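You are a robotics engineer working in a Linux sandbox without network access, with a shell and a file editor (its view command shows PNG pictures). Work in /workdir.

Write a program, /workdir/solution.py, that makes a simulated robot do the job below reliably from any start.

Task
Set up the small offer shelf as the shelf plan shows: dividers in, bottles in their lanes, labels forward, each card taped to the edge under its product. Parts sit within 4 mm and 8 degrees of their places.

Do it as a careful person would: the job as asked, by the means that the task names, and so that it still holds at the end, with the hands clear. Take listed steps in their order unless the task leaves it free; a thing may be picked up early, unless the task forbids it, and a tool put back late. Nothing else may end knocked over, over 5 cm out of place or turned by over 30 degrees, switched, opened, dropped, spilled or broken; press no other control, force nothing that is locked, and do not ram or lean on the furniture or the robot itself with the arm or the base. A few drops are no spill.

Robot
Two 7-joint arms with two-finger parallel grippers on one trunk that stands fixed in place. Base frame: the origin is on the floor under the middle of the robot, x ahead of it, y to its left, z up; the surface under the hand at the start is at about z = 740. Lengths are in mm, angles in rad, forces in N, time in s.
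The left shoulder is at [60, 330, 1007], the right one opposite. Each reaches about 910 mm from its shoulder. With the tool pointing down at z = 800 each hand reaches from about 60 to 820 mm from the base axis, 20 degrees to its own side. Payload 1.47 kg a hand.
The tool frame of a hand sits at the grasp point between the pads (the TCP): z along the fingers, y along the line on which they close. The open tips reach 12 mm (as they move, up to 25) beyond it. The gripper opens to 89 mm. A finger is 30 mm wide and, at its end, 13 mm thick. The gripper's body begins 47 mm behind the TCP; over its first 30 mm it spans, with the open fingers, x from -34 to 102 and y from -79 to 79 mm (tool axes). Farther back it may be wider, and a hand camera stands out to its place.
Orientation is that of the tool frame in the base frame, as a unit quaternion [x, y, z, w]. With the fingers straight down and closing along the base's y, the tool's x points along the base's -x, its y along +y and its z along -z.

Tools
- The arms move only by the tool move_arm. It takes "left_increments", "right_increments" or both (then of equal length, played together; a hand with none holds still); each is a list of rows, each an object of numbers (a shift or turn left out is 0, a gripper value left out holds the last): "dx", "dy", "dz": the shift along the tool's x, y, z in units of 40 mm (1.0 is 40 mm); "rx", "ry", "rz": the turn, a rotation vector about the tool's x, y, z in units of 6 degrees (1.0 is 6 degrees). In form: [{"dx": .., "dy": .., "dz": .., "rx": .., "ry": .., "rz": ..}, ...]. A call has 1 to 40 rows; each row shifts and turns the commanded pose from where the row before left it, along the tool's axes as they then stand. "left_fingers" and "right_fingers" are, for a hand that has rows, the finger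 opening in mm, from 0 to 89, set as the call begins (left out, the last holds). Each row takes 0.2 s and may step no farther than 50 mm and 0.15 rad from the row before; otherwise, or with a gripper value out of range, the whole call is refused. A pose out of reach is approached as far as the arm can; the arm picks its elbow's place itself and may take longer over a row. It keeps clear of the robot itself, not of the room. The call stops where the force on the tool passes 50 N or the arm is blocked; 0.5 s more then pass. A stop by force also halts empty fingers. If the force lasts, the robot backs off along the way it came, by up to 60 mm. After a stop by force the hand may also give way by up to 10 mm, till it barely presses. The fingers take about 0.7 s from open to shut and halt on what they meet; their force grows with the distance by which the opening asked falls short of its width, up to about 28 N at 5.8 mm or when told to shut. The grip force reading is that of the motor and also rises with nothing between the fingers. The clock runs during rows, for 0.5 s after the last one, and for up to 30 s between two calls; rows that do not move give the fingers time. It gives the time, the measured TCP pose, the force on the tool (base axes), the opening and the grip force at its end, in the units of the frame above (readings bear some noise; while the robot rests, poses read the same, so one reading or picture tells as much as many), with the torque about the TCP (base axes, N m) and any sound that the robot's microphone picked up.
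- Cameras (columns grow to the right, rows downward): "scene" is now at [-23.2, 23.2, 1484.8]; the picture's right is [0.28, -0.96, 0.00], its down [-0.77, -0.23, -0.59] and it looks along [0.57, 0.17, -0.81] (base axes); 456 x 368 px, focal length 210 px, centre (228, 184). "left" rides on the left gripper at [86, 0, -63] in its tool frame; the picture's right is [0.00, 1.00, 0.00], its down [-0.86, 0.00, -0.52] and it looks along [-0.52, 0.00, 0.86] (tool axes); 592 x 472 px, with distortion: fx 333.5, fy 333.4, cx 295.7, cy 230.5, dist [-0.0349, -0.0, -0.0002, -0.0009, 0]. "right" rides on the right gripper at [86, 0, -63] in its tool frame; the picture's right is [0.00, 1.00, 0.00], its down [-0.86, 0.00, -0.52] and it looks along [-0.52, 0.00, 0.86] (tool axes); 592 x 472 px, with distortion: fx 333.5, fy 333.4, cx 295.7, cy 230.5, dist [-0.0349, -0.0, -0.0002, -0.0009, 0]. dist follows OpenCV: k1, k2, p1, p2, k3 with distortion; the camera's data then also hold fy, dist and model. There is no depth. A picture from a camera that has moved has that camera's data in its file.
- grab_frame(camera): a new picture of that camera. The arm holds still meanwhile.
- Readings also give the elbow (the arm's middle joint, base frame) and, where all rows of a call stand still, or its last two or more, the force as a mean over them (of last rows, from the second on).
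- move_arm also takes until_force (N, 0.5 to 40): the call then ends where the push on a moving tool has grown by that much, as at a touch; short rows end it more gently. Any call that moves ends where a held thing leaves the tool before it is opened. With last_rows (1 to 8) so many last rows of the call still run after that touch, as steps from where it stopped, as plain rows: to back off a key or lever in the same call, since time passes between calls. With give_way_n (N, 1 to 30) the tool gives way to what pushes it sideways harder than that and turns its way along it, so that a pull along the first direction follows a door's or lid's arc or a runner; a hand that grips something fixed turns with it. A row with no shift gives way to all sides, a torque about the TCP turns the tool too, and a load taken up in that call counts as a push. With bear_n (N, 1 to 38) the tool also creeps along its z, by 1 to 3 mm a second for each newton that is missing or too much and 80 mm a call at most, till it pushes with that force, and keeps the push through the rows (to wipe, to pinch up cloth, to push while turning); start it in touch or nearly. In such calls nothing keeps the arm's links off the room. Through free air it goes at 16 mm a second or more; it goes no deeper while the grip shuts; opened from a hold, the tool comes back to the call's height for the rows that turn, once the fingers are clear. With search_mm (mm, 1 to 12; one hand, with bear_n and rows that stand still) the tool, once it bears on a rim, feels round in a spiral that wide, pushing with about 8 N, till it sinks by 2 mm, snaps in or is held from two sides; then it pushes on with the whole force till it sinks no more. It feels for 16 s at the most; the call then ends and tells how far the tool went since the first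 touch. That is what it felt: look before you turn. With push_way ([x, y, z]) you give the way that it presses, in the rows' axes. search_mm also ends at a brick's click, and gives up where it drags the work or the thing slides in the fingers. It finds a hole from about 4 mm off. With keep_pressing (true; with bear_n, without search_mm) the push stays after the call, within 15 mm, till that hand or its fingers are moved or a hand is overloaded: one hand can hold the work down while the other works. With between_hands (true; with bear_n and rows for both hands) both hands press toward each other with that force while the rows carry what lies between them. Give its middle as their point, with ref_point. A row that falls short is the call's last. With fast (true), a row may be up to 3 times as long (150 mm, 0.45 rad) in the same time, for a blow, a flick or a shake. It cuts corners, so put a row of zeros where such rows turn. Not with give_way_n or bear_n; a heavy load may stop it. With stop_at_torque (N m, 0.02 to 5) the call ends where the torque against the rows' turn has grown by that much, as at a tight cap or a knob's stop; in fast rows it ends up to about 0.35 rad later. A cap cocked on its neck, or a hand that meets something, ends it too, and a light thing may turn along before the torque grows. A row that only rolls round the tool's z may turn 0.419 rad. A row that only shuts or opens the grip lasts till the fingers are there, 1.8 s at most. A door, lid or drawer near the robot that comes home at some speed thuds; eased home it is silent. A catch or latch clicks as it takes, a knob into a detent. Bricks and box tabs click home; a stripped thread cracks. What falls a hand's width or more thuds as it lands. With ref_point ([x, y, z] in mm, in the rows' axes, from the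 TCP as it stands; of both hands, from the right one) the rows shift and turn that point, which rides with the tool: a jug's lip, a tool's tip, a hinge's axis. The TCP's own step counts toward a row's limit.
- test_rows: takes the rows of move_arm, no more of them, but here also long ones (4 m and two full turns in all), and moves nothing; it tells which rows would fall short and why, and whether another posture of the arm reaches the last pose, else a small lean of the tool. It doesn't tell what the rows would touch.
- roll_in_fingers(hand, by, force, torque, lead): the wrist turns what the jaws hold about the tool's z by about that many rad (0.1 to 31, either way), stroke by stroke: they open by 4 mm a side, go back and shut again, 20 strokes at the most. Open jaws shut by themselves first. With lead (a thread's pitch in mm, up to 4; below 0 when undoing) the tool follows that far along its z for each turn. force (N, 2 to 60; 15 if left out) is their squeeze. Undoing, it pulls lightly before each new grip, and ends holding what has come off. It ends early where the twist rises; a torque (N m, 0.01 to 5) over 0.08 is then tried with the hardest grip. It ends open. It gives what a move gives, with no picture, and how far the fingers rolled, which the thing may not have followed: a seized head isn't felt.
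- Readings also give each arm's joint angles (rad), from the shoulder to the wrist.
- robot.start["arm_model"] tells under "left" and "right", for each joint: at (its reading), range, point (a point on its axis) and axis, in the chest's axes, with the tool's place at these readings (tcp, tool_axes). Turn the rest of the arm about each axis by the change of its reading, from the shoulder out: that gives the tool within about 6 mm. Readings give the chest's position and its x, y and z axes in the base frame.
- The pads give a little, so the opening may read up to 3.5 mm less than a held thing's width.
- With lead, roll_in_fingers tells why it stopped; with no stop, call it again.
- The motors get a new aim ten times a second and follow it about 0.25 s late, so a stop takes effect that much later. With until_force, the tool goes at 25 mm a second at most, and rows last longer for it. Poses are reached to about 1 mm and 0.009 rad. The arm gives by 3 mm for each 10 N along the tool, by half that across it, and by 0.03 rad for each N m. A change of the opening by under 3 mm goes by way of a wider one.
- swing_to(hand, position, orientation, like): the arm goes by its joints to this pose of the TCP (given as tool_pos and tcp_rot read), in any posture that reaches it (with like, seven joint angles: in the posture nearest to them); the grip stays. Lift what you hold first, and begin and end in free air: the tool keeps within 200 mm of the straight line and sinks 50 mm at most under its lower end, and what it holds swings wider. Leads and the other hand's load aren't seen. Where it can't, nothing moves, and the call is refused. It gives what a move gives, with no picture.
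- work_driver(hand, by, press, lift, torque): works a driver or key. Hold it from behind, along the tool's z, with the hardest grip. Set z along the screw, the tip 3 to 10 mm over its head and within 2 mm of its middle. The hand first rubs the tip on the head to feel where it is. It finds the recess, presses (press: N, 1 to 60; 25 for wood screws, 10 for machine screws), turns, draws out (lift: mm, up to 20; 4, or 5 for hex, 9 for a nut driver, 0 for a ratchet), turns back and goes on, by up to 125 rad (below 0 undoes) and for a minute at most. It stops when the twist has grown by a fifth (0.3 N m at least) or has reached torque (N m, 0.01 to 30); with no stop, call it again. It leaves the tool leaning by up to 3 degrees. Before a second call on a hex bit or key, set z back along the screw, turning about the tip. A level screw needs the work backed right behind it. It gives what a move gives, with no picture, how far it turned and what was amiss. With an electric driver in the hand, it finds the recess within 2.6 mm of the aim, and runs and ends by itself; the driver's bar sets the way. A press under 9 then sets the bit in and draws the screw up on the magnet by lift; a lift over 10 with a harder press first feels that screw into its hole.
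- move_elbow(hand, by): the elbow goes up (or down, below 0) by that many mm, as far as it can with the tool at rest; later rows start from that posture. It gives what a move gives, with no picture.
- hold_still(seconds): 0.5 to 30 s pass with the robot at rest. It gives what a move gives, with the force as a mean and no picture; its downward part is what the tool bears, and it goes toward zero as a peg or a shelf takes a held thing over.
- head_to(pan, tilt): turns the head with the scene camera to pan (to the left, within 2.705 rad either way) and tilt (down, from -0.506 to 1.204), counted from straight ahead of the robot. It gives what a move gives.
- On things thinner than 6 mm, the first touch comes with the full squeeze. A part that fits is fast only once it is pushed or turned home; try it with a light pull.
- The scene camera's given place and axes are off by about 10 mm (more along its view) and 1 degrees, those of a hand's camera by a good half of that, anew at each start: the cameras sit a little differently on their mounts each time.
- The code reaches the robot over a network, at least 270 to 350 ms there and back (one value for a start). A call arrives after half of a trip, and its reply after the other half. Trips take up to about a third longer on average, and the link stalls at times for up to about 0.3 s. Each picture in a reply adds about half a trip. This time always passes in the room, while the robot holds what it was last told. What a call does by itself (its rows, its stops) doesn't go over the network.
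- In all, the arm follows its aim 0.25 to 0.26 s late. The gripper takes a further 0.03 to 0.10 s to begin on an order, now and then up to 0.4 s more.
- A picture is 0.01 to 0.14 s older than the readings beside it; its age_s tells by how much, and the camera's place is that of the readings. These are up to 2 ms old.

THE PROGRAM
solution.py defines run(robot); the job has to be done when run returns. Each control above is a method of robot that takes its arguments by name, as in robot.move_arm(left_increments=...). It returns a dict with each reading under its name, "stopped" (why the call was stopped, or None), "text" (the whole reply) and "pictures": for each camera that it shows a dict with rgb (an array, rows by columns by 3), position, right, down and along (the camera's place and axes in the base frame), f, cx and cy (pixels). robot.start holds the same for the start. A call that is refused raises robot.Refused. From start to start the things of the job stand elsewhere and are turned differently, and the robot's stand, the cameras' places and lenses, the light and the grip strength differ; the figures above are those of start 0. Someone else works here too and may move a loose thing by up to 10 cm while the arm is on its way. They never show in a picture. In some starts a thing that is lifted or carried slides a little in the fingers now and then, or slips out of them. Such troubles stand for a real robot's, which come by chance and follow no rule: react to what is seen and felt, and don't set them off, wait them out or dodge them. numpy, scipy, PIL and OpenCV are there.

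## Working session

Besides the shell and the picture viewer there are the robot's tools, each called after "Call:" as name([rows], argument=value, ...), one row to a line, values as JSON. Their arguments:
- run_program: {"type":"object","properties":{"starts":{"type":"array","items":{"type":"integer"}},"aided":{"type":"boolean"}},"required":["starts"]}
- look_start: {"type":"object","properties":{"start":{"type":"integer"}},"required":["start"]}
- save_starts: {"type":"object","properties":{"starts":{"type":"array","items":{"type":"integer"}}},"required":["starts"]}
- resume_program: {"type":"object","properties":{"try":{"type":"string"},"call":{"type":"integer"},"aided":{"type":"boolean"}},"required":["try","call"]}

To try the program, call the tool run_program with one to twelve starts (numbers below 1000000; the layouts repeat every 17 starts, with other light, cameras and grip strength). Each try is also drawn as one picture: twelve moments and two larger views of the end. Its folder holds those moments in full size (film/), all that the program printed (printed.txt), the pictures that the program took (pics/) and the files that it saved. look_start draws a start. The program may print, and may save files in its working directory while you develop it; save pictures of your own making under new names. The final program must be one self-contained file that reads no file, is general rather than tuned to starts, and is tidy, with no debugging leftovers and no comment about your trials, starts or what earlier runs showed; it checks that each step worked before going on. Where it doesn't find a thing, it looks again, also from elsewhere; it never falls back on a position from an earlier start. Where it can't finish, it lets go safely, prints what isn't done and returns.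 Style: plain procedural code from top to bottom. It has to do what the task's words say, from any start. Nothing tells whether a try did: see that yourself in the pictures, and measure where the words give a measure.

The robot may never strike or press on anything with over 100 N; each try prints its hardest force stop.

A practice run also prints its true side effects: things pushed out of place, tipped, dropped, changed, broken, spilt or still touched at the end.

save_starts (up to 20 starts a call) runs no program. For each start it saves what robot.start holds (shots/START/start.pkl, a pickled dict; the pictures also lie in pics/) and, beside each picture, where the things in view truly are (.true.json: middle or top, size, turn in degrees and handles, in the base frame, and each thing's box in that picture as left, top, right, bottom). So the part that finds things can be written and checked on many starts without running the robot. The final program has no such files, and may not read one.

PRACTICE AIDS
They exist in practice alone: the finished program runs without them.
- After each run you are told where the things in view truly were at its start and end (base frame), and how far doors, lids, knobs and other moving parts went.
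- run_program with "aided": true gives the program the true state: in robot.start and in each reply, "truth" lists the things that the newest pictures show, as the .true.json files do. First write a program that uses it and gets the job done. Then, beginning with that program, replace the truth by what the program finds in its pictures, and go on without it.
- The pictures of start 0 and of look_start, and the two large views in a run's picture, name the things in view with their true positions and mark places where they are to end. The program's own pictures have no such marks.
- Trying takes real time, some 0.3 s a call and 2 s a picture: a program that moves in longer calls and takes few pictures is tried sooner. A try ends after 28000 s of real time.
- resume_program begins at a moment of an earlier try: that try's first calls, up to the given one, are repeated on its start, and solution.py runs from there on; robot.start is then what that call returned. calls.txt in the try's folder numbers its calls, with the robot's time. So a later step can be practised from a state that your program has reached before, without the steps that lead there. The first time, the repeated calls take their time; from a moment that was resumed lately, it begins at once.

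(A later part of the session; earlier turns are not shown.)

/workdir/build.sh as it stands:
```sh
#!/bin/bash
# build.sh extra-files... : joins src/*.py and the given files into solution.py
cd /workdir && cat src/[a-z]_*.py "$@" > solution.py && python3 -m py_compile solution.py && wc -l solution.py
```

View /workdir/pics/a.png

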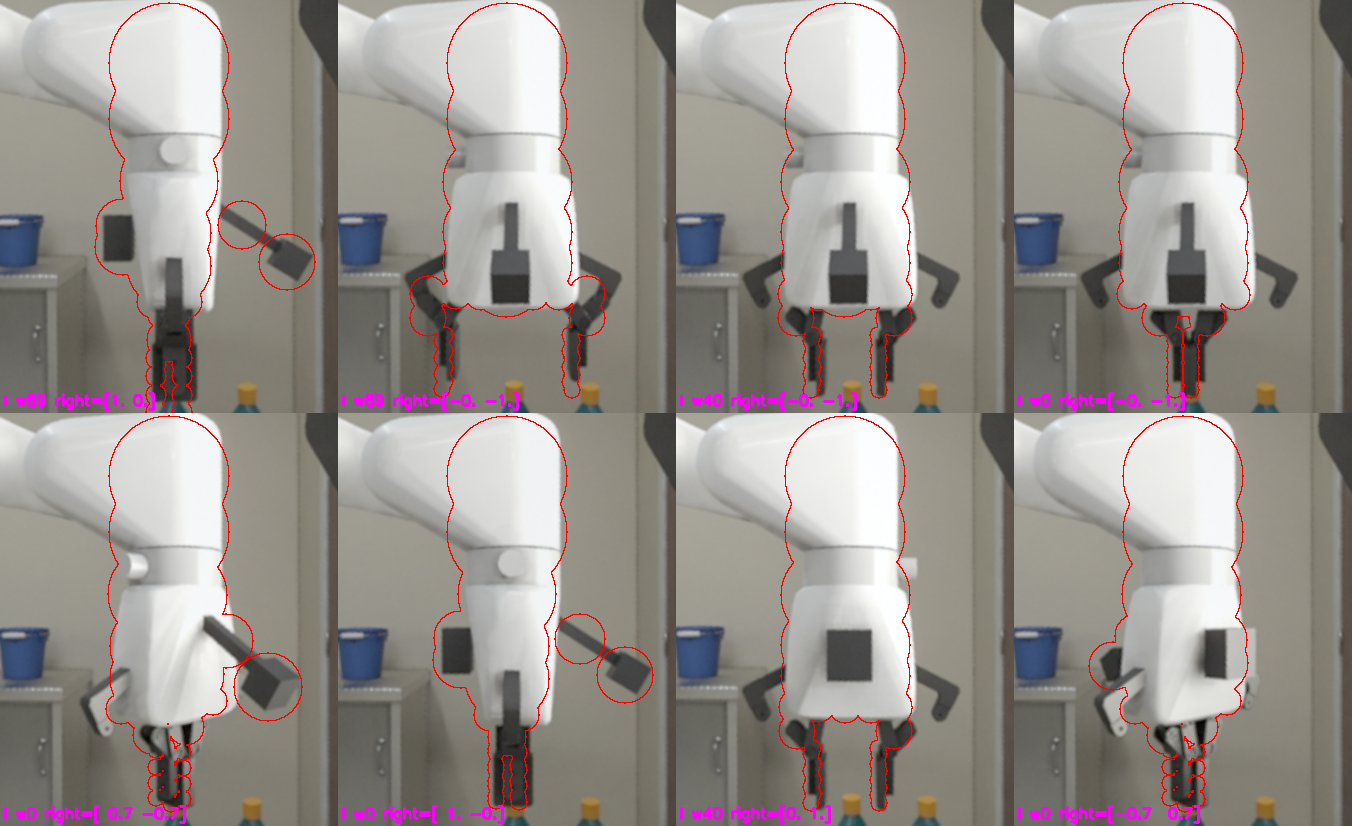

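```bash
cd /workdir && ./build.sh dev/tail_log.py && wc -l src/*.py dev/*.py && cat src/a_base.py src/b_arm.py
```

```text
1912 solution.py
    90 src/a_base.py
   100 src/b_arm.py
   284 src/c_motion.py
   121 src/d_camera.py
   123 src/e_shelf.py
   145 src/f_colour.py
   142 src/g_fit.py
   257 src/g_hunt.py
   172 src/h_plan.py
   242 src/i_handle.py
   157 src/j_job.py
   155 dev/aided_run.py
    59 dev/base0.py
    28 dev/cam0.py
     3 dev/ed.py
    33 dev/fake.py
    22 dev/fit_label.py
    17 dev/fit_shape.py
    42 dev/fit_shape2.py
    32 dev/kin0.py
    51 dev/lib.py
    14 dev/mont.py
    53 dev/mot0.py
     1 dev/only_survey.py
    49 dev/survey_run.py
    19 dev/t1.py
    66 dev/t2.py
    10 dev/t3.py
    15 dev/t_cal.py
    24 dev/t_confirm.py
    16 dev/t_hand.py
    37 dev/t_plan.py
    24 dev/t_survey.py
    79 dev/tail_log.py
    35 dev/x1.py
    10 dev/x_base.py
    28 dev/x_glue.py
    26 dev/x_glue2.py
    16 dev/x_hand.py
  2797 total
"""Sets up the offer shelf: dividers into the slots, bottles into the lanes, cards onto the edge.

Lengths are in mm. A pose is a 4 x 4 matrix in the base frame. The shelf's frame lies in the middle
of the deck's front edge, with x to the back, y to the left and z up. A thing's frame has the same
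axes once the thing is in its place; it lies in a bottle's foot and in a plate's top edge.
"""
import functools
import itertools
from types import SimpleNamespace

import cv2
import numpy as np
from scipy.ndimage import gaussian_filter1d
from scipy.optimize import least_squares
from scipy.spatial.transform import Rotation

HANDS = ("left", "right")
SIDE = {"left": 1, "right": -1}
OTHER = {"left": "right", "right": "left"}
PRODUCTS = ("floor wash", "surface cleaner", "bath cleaner", "toilet gel")

TABLE_Z = 740.0
DECK_HEIGHT = 104.4
DECK_DEPTH, DECK_HALF, EDGE_DROP = 148.9, 238.0, 35.0
PITCH, SLOT_X = 108.0, 78.0

world = SimpleNamespace()


# ---------------------------------------------------------------- geometry

def unit(vector):
    return np.asarray(vector, float) / np.linalg.norm(vector)


def wrap(angle):
    return (angle + np.pi) % (2 * np.pi) - np.pi


def shift(x, y, z):
    pose = np.eye(4)
    pose[:3, 3] = x, y, z
    return pose


def turn(x, y, z):
    pose = np.eye(4)
    pose[:3, :3] = cv2.Rodrigues(np.array([x, y, z], float))[0]
    return pose


def upright(x, y, z, yaw):
    return shift(x, y, z) @ turn(0, 0, yaw)


def inverse(pose):
    return np.linalg.inv(pose)


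def apply(pose, points):
    return np.asarray(points, float) @ pose[:3, :3].T + pose[:3, 3]


def rotation_vector(pose):
    return Rotation.from_matrix(pose[:3, :3]).as_rotvec()


def yaw_of(pose):
    return np.arctan2(pose[1, 0] - pose[0, 1], pose[0, 0] + pose[1, 1])


def tilt_of(pose):
    return np.arccos(np.clip(pose[2, 2], -1, 1))


def distance(first, second):
    return np.linalg.norm(first[:3, 3] - second[:3, 3])


def angle_between(first, second):
    return np.linalg.norm(rotation_vector(inverse(first) @ second))


def grid(*axes):
    return np.stack(np.meshgrid(*axes, indexing="ij"), -1).reshape(-1, len(axes)).astype(float)


DOWN = turn(np.pi, 0, 0)


# ---------------------------------------------------------------- the arms' reach

def load_arms(start):
    chest = np.eye(4)
    chest[:3, :3], chest[:3, 3] = np.transpose(start["chest axes"]), start["chest position"]
    world.arm = {}
    for hand in HANDS:
        model = start["arm_model"][hand]
        axes = np.array([unit(chest[:3, :3] @ axis) for axis in model["axis"]])
        tool = turn(*Rotation.from_matrix(chest[:3, :3] @ np.transpose(model["tool_axes"])).as_rotvec())
        tool[:3, 3] = apply(chest, model["tcp"])
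        points = apply(chest, model["point"])
        cross = np.array([np.cross(np.eye(3), axis) for axis in axes])
        world.arm[hand] = SimpleNamespace(
            zero=np.array(model["at"]), limits=np.transpose(model["range"]), points=points, axes=axes,
            cross=cross, cross2=cross @ cross, tool=tool, shoulder=points[0])


def forward(hand, joints):
    """The tool's pose, and a point on each joint's axis with that axis."""
    arm = world.arm[hand]
    angles = (joints - arm.zero)[:, None, None]
    turns = np.eye(3) + np.sin(angles) * arm.cross + (1 - np.cos(angles)) * arm.cross2
    links = np.tile(np.eye(4), (7, 1, 1))
    links[:, :3, :3], links[:, :3, 3] = turns, arm.points - (turns @ arm.points[..., None])[..., 0]
    for i in range(1, 7):
        links[i] = links[i - 1] @ links[i]
    points = (links[:, :3, :3] @ arm.points[..., None])[..., 0] + links[:, :3, 3]
    return links[6] @ arm.tool, points, (links[:, :3, :3] @ arm.axes[..., None])[..., 0]


def solve_joints(hand, pose, joints, spare=0.06):
    """The joints nearest to the given ones that reach the pose, or None."""
    low, high = world.arm[hand].limits
    for _ in range(25):
        tool, points, axes = forward(hand, joints)
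        miss = np.concatenate([pose[:3, 3] - tool[:3, 3], 200 * cv2.Rodrigues(pose[:3, :3] @ tool[:3, :3].T)[0][:, 0]])
        if miss @ miss < 0.25:
            return joints if np.all((joints > low + spare) & (joints < high - spare)) else None
        jacobian = np.vstack([np.cross(axes, tool[:3, 3] - points).T, 200 * axes.T])
        step = jacobian.T @ np.linalg.solve(jacobian @ jacobian.T + 25 * np.eye(6), miss)
        joints = joints + step * min(1, 0.35 / np.abs(step).max())
    return None


def bearing(hand, point):
    way = point - world.arm[hand].shoulder
    return np.arctan2(way[1], way[0])


def lean_and_roll(hand, pose):
    """The tool's lean from straight down, and its roll from the camera facing away from the shoulder."""
    axis = np.array([pose[1, 2], -pose[0, 2], 0])
    size = np.linalg.norm(axis)
    lean = axis / max(size, 1e-9) * np.arctan2(size, -pose[2, 2])
    side = turn(*-lean)[:3, :3] @ pose[:3, 0]
    return lean, wrap(np.arctan2(side[1], side[0]) - bearing(hand, pose[:3, 3] - 200 * pose[:3, 2]))


def stretch(hand, pose):
    """How far the wrist is from the shoulder; the straight arm spans 649 mm."""
    way = pose[:3, 3] - 247 * pose[:3, 2] - world.arm[hand].shoulder
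    along = way @ pose[:3, 2]
    return np.hypot(along, np.sqrt(max(way @ way - along ** 2, 0)) - 76)


def easy_joints(hand, pose):
    """The joints that reach the pose with the elbow up, well within their ranges, or None."""
    roll = lean_and_roll(hand, pose)[1]
    if not 190 < stretch(hand, pose) < 644 or abs(roll) > 2.75:
        return None
    guess = [-SIDE[hand] * bearing(hand, pose[:3, 3] - 200 * pose[:3, 2]), 0.2, 0, 1.6, 0, 1.3, SIDE[hand] * roll]
    joints = solve_joints(hand, pose, np.array(guess), spare=0.25)
    return joints if joints is not None and 0.3 < joints[5] < 2.7 and abs(joints[4]) < 1.7 else None


def between(hand, start, goal, step=40.0):
    """Poses along the straight line, rolling the way round that the last joint allows."""
    (lean0, roll0), (lean1, roll1) = lean_and_roll(hand, start), lean_and_roll(hand, goal)
    yaw0 = roll0 + bearing(hand, start[:3, 3] - 200 * start[:3, 2])
    yaw1 = roll1 + bearing(hand, goal[:3, 3] - 200 * goal[:3, 2])
    if abs(wrap(yaw1 - yaw0)) < 0.3:
        yaw1 = yaw0 + wrap(yaw1 - yaw0)
    count = int(max(distance(start, goal) / step, (np.linalg.norm(lean1 - lean0) + abs(yaw1 - yaw0)) / 0.13)) + 1
    return [shift(*(start[:3, 3] * (1 - t) + goal[:3, 3] * t)) @ turn(*(lean0 * (1 - t) + lean1 * t))
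            @ turn(0, 0, yaw0 * (1 - t) + yaw1 * t) @ DOWN for t in np.arange(1, count + 1) / count]


def follow(hand, poses, joints):
    """The joints that the arm goes through along the poses, or None where it cannot follow."""
    track = []
    for pose in poses:
        after = solve_joints(hand, pose, joints) if stretch(hand, pose) < 647 else None
        if after is None or np.abs(after - joints).max() > 0.45:
            return None
        joints = after
        track.append(joints)
    return track
```

```bash
cd /workdir && cat src/c_motion.py src/d_camera.py
```

```text
# ---------------------------------------------------------------- room to move in

def box(pose, low, high):
    low, high = np.array(low, float), np.array(high, float)
    return pose @ shift(*(low + high) / 2), np.abs(high - low) / 2


def boxes_of(thing, pose):
    if thing.kind == "bottle":
        return [box(pose, (-18.5, -27, 0), (18.5, 27, 122)), box(pose, (-13.5, -13.5, 122), (13.5, 13.5, 153))]
    if thing.kind == "divider":
        return [box(pose, (-2.5, -55.5, -55), (2.5, 55.5, 0))]
    return [box(pose, (-0.5, -45, -64), (0.5, 45, 0))]


def shelf_boxes():
    return [box(world.shelf, low, high) for low, high in (
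        ((0, -DECK_HALF, -DECK_HEIGHT), (DECK_DEPTH, DECK_HALF, 0)), ((145, -DECK_HALF, 38), (150, DECK_HALF, 59)),
        ((122, -242, 0), (151, -222, 63)), ((122, 222, 0), (151, 242, 63)))]


def as_room(boxes):
    return np.array([inverse(pose) for pose, _ in boxes]), np.array([half for _, half in boxes])


def loose_boxes(without=None):
    """The plan and the things whose places are known, apart from those in the hands."""
    found = [] if world.plan is None else [box(world.plan, (-3, -213, -34), (60, 213, 270))]
    for thing in world.things:
        if thing.pose is not None and all(thing is not left_out for left_out in (without, *world.load.values())):
            found += boxes_of(thing, thing.pose)
    return found


def scenery(without=None):
    """The table, the robot's neck, the shelf, the wall behind it and all that is known to stand about."""
    base = np.eye(4)
    found = [box(base, (-500, -1200, 0), (1500, 1200, TABLE_Z)), box(base, (-90, -60, 0), (30, 60, 1600))]
    if world.shelf is not None:
        found += shelf_boxes() + [box(world.shelf, (500, -900, -99), (600, 900, 900))]
    return found + world.stands + loose_boxes(without)


def obstacles(without=None):
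    """Everything that an arm must not touch, with the space that it has not yet seen into."""
    return as_room(scenery(without) + world.unseen)


def hand_boxes(hand):
    tool, half = pose_of(hand), world.reading[hand + "_width"] / 2
    return [box(tool, (-16, side * half, -30), (16, side * (half + 14), 26)) for side in (-1, 1)] + [
        box(tool, low, high) for low, high in (
            ((-18, -half - 34, -50), (18, half + 34, -20)), ((-38, -54, -290), (38, 54, -44)),
            ((-10, -88, -88), (10, 88, -42)), ((-58, -19, -130), (112, 19, -62)))]


def hand_balls(opening):
    """The gripper with its camera as balls: x, y, z and radius in the tool's frame."""
    finger, knuckle = opening / 2 + 6.5, opening / 2 + 19
    return np.vstack([
        grid((-9, 9), (-finger, finger), (18, 6, -7, -20), (7,)), grid((0,), (-knuckle, knuckle), (-36, -55), (15,)),
        grid((-12, 12), range(-40, 41, 20), (-57,), (12,)), grid((0,), (-20, 20), (-80, -105), (32,)),
        grid((0,), (-14, 14), (-145,), (38,)), grid((0,), (0,), (-195, -240), (48,)),
        [(-37, 0, -93, 23), (-37, 0, -110, 22), (94, 0, -81, 23), (58, 0, -110, 20)]])


def thing_balls(thing, pose=np.eye(4)):
    """Points all over a thing, as balls of no size."""
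    points = [apply(middle, grid((-1, 1), (-1, 0, 1), (-1, -0.3, 0.3, 1)) * half) for middle, half in boxes_of(thing, pose)]
    return np.pad(np.vstack(points), ((0, 0), (0, 1)))


def carried(balls, poses):
    poses = np.asarray(poses)
    centres = balls[:, :3] @ poses[:, :3, :3].transpose(0, 2, 1) + poses[:, None, :3, 3]
    return np.concatenate([centres, np.broadcast_to(balls[:, 3:], centres.shape[:2] + (1,))], -1)


def link_balls(hand, joints):
    points = forward(hand, joints)[1]
    centres = np.vstack([np.linspace(points[1], points[3], 5)[1:], np.linspace(points[3], points[4], 7)[1:]])
    return np.pad(centres, ((0, 0), (0, 1)), constant_values=58)


def other_arm(hand):
    other = OTHER[hand]
    stand = [np.append(world.arm[other].shoulder - (0, 0, down), 70) for down in (0, 100, 200)]
    return np.vstack([stand, link_balls(other, joints_of(other)), carried(balls_of(other), [pose_of(other)])[0]])


def balls_of(hand):
    balls = hand_balls(max(world.reading[hand + "_width"], world.opening[hand]))
    return balls if world.load[hand] is None else np.vstack([balls, thing_balls(world.load[hand], inverse(world.grasp[hand].pose))])


def gaps(balls, room, arm=None):
    """How far each ball is from the nearest obstacle; the other arm counts as 30 mm thicker than it is."""
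    x, y, z, radius = flat = balls.reshape(-1, 4).T.astype(np.float32)
    frames, halves = (part.astype(np.float32) for part in room)
    beyond = [np.abs(frames[:, i, :3] @ flat[:3] + frames[:, i, 3:]) - halves[:, i, None] for i in range(3)]
    gap = np.sqrt(sum(np.maximum(each, 0) ** 2 for each in beyond).min(0))
    if arm is not None:
        ax, ay, az, thick = arm.T.astype(np.float32)[..., None]
        gap = np.minimum(gap, (np.sqrt((x - ax) ** 2 + (y - ay) ** 2 + (z - az) ** 2) - thick - 30).min(0))
    return (gap - radius).reshape(balls.shape[:-1])


def depths(eye, ways, room):
    """How far along each way from the eye, in its own lengths, the first obstacle lies."""
    start = (room[0][:, :3, :3] @ eye + room[0][:, :3, 3]).astype(np.float32)
    enter, leave = -np.inf, np.inf
    for i in range(3):
        way = room[0][:, i, :3].astype(np.float32) @ ways.T.astype(np.float32) + 1e-9
        near, far = ((side * room[1][:, i] - start[:, i]).astype(np.float32)[:, None] / way for side in (-1, 1))
        enter, leave = np.maximum(enter, np.minimum(near, far)), np.minimum(leave, np.maximum(near, far))
    return np.where((enter < leave) & (leave > 0), enter, 1e4).min(0)


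def in_sight(eye, points, room):
    return depths(eye, points - eye, room) > 0.985


def within_reach(hand, pose, pivot, leans=range(0, 46, 5), limit=630):
    """The pose, leaned about the pivot (a point of the tool) until the arm reaches it; or None."""
    point = apply(pose, pivot)
    way = bearing(hand, point)
    for lean in np.radians(leans):
        leaned = shift(*point) @ turn(lean * np.sin(way), -lean * np.cos(way), 0) @ shift(*-point) @ pose
        if stretch(hand, leaned) < limit:
            return leaned
    return None


def detours(hand, start, goal, pivot):
    """Lists of poses to go by, the shortest first."""
    rng = np.random.default_rng(0)
    ends = [apply(pose, pivot) for pose in (start, goal)]
    middle = between(hand, start, goal)
    middle = middle[(len(middle) - 1) // 2]
    ways = [(0, [])]
    for i in range(400):
        level = np.interp(rng.random(), (0, 1), (max(ends[0][2], ends[1][2]), 1230))
        stray = rng.normal(size=(3, 2)) * np.array([[40], [130], [40]]) * (rng.random((3, 1)) < (i > 20) * 0.5)
        vias = [shift(*offset, level - apply(pose, pivot)[2]) @ pose for pose, offset in zip((start, middle, goal), stray)]
        vias = [via for via, kept in zip(vias, rng.random(3) < 0.8) if kept]
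        points = np.array([ends[0]] + [apply(via, pivot) for via in vias] + [ends[1]])
        ways.append((np.linalg.norm(np.diff(points, axis=0), axis=1).sum() + 15 * len(vias), vias))
    for _, vias in sorted(ways, key=lambda way: way[0]):
        vias = [within_reach(hand, via, pivot) for via in vias]
        if all(via is not None for via in vias):
            yield vias


def route(hand, start, goal, joints, balls, room, step):
    """Poses from start to goal that the arm can follow with 25 mm to spare, or nearly as much as the ends leave."""
    arm = other_arm(hand)
    ends = carried(balls, [start, goal])
    at_ends = gaps(ends, room, arm).min(1)
    at_ends = np.minimum(0.75 * at_ends, at_ends - 1)

    def free(poses):
        swept = carried(balls, poses)
        gone = np.linalg.norm(swept[:, None, :, :2] - ends[..., :2], axis=3)
        return np.all(gaps(swept, room, arm) >= np.minimum(25, (at_ends[:, None] + 0.1 * gone).min(1)))

    for vias in detours(hand, start, goal, np.array([0, 0, balls[:, 2].max()])):
        legs = list(itertools.pairwise([start, *vias, goal]))
        poses = [pose for leg in legs for pose in between(hand, *leg, step)]
        if min(np.hypot(*(pose[:2, 3] - world.arm[hand].shoulder[:2])) for pose in poses) < 150 or not free(poses[::3]):
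            continue
        track = follow(hand, poses, joints) if free([pose for leg in legs for pose in between(hand, *leg, 10)]) else None
        if track and gaps(np.array([link_balls(hand, q) for q in track]), room, arm).min() > 15:
            return poses
    return None


# ---------------------------------------------------------------- moving

def pose_of(hand):
    pose = shift(*world.reading[hand + "_tool_pos"])
    pose[:3, :3] = Rotation.from_quat(world.reading[hand + "_tcp_rot"]).as_matrix()
    return pose


def joints_of(hand):
    return np.array(world.reading[hand + "_joint angles"], float)


def play(hand, poses, fingers=None, rest=2, **options):
    """Moves the hand through the poses; gives why it was stopped, or None."""
    rows = []
    for pose in poses:
        step = inverse(world.aim[hand]) @ pose
        values = np.concatenate([step[:3, 3] / 40, rotation_vector(step) / np.radians(6)])
        rows.append(dict(zip(("dx", "dy", "dz", "rx", "ry", "rz"), map(float, values))))
        world.aim[hand] = pose
    rows += [{"dx": 0.0}] * rest
    if fingers is not None:
        options[hand + "_fingers"] = world.opening[hand] = float(fingers)
    for first in range(0, len(rows), 40):
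        world.reading = world.robot.move_arm(**{hand + "_increments": rows[first:first + 40]}, **options)
        stopped = world.reading["stopped"] or ("out of reach" if "out of reach" in world.reading["text"] else None)
        if stopped:
            world.aim[hand] = pose_of(hand)
            return stopped
    return None


def glide(hand, goal, step=20.0, **options):
    return play(hand, between(hand, world.aim[hand], goal, step), **options)


def nudge(hand, way, step=20.0, **options):
    return glide(hand, shift(*way) @ world.aim[hand], step, **options)


def set_fingers(hand, opening):
    play(hand, [], opening, rest=2 + int(abs(opening - world.reading[hand + "_width"]) / 22))


def settle(hand, goal, within=0.7):
    """Corrects the aim until the measured pose is the goal."""
    for gain in (1, 0.8, 0.7, 0.6, 0.5, 0.5):
        miss = goal[:3, 3] - pose_of(hand)[:3, 3]
        twist = rotation_vector(goal @ inverse(pose_of(hand)))
        if np.linalg.norm(miss) < within and np.linalg.norm(twist) < 0.008:
            return
        aim = turn(*gain * twist) @ world.aim[hand]
        aim[:3, 3] = world.aim[hand][:3, 3] + gain * miss
        must(glide(hand, aim, 10.0))


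def must(stopped):
    if stopped:
        raise RuntimeError(f"a move was stopped: {stopped}")


def straighten_arm(hand):
    """Brings the elbow back up and the joints back toward the middle of their ranges, where they have drifted."""
    pose, joints = pose_of(hand), joints_of(hand)
    easy = easy_joints(hand, pose)
    if easy is None or np.abs(easy - joints).max() < 0.55:
        return
    swept = carried(balls_of(hand), [forward(hand, q)[0] for q in np.linspace(joints, easy, 12)])
    if world.load[hand] is None and gaps(swept, obstacles(), other_arm(hand)).min() > 55:
        try:
            world.reading = world.robot.swing_to(
                hand=hand, position=pose[:3, 3].tolist(), like=easy.tolist(),
                orientation=Rotation.from_matrix(pose[:3, :3]).as_quat().tolist())
        except world.robot.Refused:
            pass
    if forward(hand, easy)[1][3, 2] - forward(hand, joints_of(hand))[1][3, 2] > 20:
        world.reading = world.robot.move_elbow(hand=hand, by=300)
    world.aim[hand] = pose_of(hand)


def way_to(hand, goal, fingers=None):
    balls = balls_of(hand) if fingers is None else np.vstack([balls_of(hand), hand_balls(fingers)])
    step = 45.0 if world.load[hand] is None else 20.0
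    return route(hand, world.aim[hand], goal, joints_of(hand), balls, obstacles(), step)


def travel(hand, goal, fingers=None):
    """Takes the hand to the goal, clear of everything known."""
    poses = way_to(hand, goal, fingers)
    if poses is None:
        raise RuntimeError(f"the {hand} hand finds no free way")
    must(play(hand, poses, fingers, rest=3))


def park_pose(hand):
    return shift(380, SIDE[hand] * 560, 1130) @ turn(0, 0, SIDE[hand] * 0.6) @ DOWN


def is_parked(hand):
    return distance(world.aim[hand], park_pose(hand)) < 10


def park(hand):
    if not is_parked(hand):
        travel(hand, park_pose(hand))
        straighten_arm(hand)


# ---------------------------------------------------------------- cameras

LENS = shift(86, 0, -63) @ turn(0, -0.5439, 0) @ turn(0, 0, np.pi / 2)


def mounted(view, error):
    """The view with its camera's place corrected by the mount's error (mm, then 1/300 rad)."""
    pose = view.given @ shift(*error[:3]) @ turn(*error[3:] / 300)
    return SimpleNamespace(**{**vars(view), "pose": pose, "eye": pose[:3, 3]})


def project(view, points):
    local = (np.asarray(points, float) - view.eye) @ view.pose[:3, :3]
    x, y = (local[..., i] / np.maximum(local[..., 2], 1e-3) for i in (0, 1))
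    k1, k2, p1, p2, k3 = view.distortion
    r2 = np.minimum(x * x + y * y, 3)
    radial = 1 + r2 * (k1 + r2 * (k2 + r2 * k3))
    return np.stack([x * radial + 2 * p1 * x * y + p2 * (r2 + 2 * x * x),
                     y * radial + 2 * p2 * x * y + p1 * (r2 + 2 * y * y)], -1) * view.focal + view.centre


def sample(image, pixels, smooth=cv2.INTER_LINEAR):
    """The image's values at the pixels; 0 outside it."""
    flat = np.clip(pixels, -9, 9999).astype(np.float32).reshape(-1, 2)
    rows = np.pad(flat, ((0, -len(flat) % 256 or 256), (0, 0))).reshape(-1, 256, 2)
    values = cv2.remap(image, rows, None, smooth).reshape((-1,) + image.shape[2:])
    return values[:len(flat)].reshape(pixels.shape[:-1] + image.shape[2:])


def paint(mask, view, points, value):
    corners = np.clip(project(view, points), -3000, 3000).astype(np.int32)
    cv2.fillConvexPoly(mask, cv2.convexHull(corners), value)


def make_view(camera, picture):
    """A picture with its camera, a mask without the hand's own fingers, and the other hand's boxes."""
    given = shift(*picture["position"])
    given[:3, :3] = Rotation.from_matrix(np.column_stack([picture[k] for k in ("right", "down", "along")])).as_matrix()
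    rgb = picture["rgb"].astype(np.float32)
    view = mounted(SimpleNamespace(
        camera=camera, given=given, rgb=rgb, features={}, focal=np.array([picture["f"], picture.get("fy", picture["f"])]),
        centre=np.array([picture["cx"], picture["cy"]]), distortion=np.array(picture.get("dist", np.zeros(5)), float),
        clear=np.pad(np.ones((rgb.shape[0] - 8, rgb.shape[1] - 8), np.float32), 4), hand=[]), world.mount[camera])
    if camera in HANDS:
        view.hand, opening = hand_boxes(OTHER[camera]), world.reading[camera + "_width"]
        view.clear[-40:] = 0
        tip = 26 - 12.5 * (opening / 89) ** 3
        for side, (inner, outer, short) in itertools.product((-1, 1), ((-1, 12, 0), (3, 22, 28), (6, 46 - opening / 8, 52))):
            finger = grid((-16, 16), side * (opening / 2 + np.array([inner, outer])), (-55, tip - short))
            paint(view.clear, view, apply(pose_of(camera), finger), 0)
    return view


def photograph(camera):
    view = make_view(camera, world.robot.grab_frame(camera=camera)["pictures"][camera])
    return view if world.shelf is None else balance(view)


def screens(view, thing=None):
    """What can hide the thing in the view."""
    return as_room(scenery(thing) + view.hand)


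def viewpoints(hand, eyes, target, roll=None):
    """Free poses of the hand from which its camera looks at the target, at most one for each eye."""
    room, arm, balls = obstacles(), other_arm(hand), balls_of(hand)
    wanted = 0.5 * lean_and_roll(hand, world.aim[hand])[1] if roll is None else roll
    for eye in eyes:
        along = unit(target - eye)
        right = unit(np.cross(along, (0.01, 1, 0.1)))
        camera = shift(*eye)
        camera[:3, :3] = np.column_stack([right, np.cross(along, right), along])
        options = []
        for spin in np.radians(np.arange(0, 360, 15)):
            pose = camera @ turn(0, 0, spin) @ inverse(LENS)
            lean, rolled = lean_and_roll(hand, pose)
            if stretch(hand, pose) < 632 and np.hypot(*(pose[:2, 3] - world.arm[hand].shoulder[:2])) > 220:
                options.append((abs(rolled - wanted) + max(np.linalg.norm(lean) - 0.9, 0) * 3, pose))
        for _, pose in sorted(options, key=lambda option: option[0]):
            joints = easy_joints(hand, pose)
            if joints is not None and gaps(np.vstack([carried(balls, [pose])[0], link_balls(hand, joints)]), room, arm).min() > 30:
                yield pose
                break


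def look_from(hand, eyes, target, roll=None):
    """A view of the target from the first of the eyes that the hand's camera gets to; None if there is none."""
    for pose in itertools.islice(viewpoints(hand, eyes, target, roll), 4):
        poses = way_to(hand, pose)
        if poses is not None:
            must(play(hand, poses, rest=3))
            view = photograph(hand)
            straighten_arm(hand)
            return view
    return None


def look(hand, eye, target, roll=None):
    """A view of the target from the eye, or from as near to it as the hand gets; None if it gets nowhere."""
    return look_from(hand, np.linspace(eye, world.arm[hand].shoulder + (300, 0, 200), 16), target, roll)


def look_at_face(hand, thing, pose, away, shunned=()):
    """A view of a thing's face (a card's front), as square and as little hidden as can be had, from a new side."""
    spots = apply(pose, {"bottle": grid((0,), (-15, 15), (25, 50, 75)), "divider": grid((0,), (-50, 50), (-5, -35)),
                         "card": grid((0,), (-40, 0, 40), (-5, -40))}[thing.kind])
    room, target, options = as_room(scenery(thing) + hand_boxes(OTHER[hand])), spots.mean(0), []
    for azimuth, height in np.radians(grid(range(0, 360, 20), (25, 35, 45, 55, 65, 80))):
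        way = np.array([np.cos(azimuth) * np.cos(height), np.sin(azimuth) * np.cos(height), np.sin(height)])
        facing = -way @ pose[:3, 0] if thing.kind == "card" else abs(way @ pose[:3, 0])
        eye = target + away * way
        if facing > 0.25 and all(np.linalg.norm(eye - view.eye) > 100 for view in shunned):
            shown = in_sight(eye, spots, room).mean()
            options.append((min(facing, 0.65) * shown ** 2 - np.linalg.norm(eye - world.aim[hand][:3, 3]) / 3000, eye))
    return look_from(hand, [eye for _, eye in sorted(options, key=lambda option: -option[0])], target)


def on_shelf(*point):
    return apply(world.shelf, point)
```

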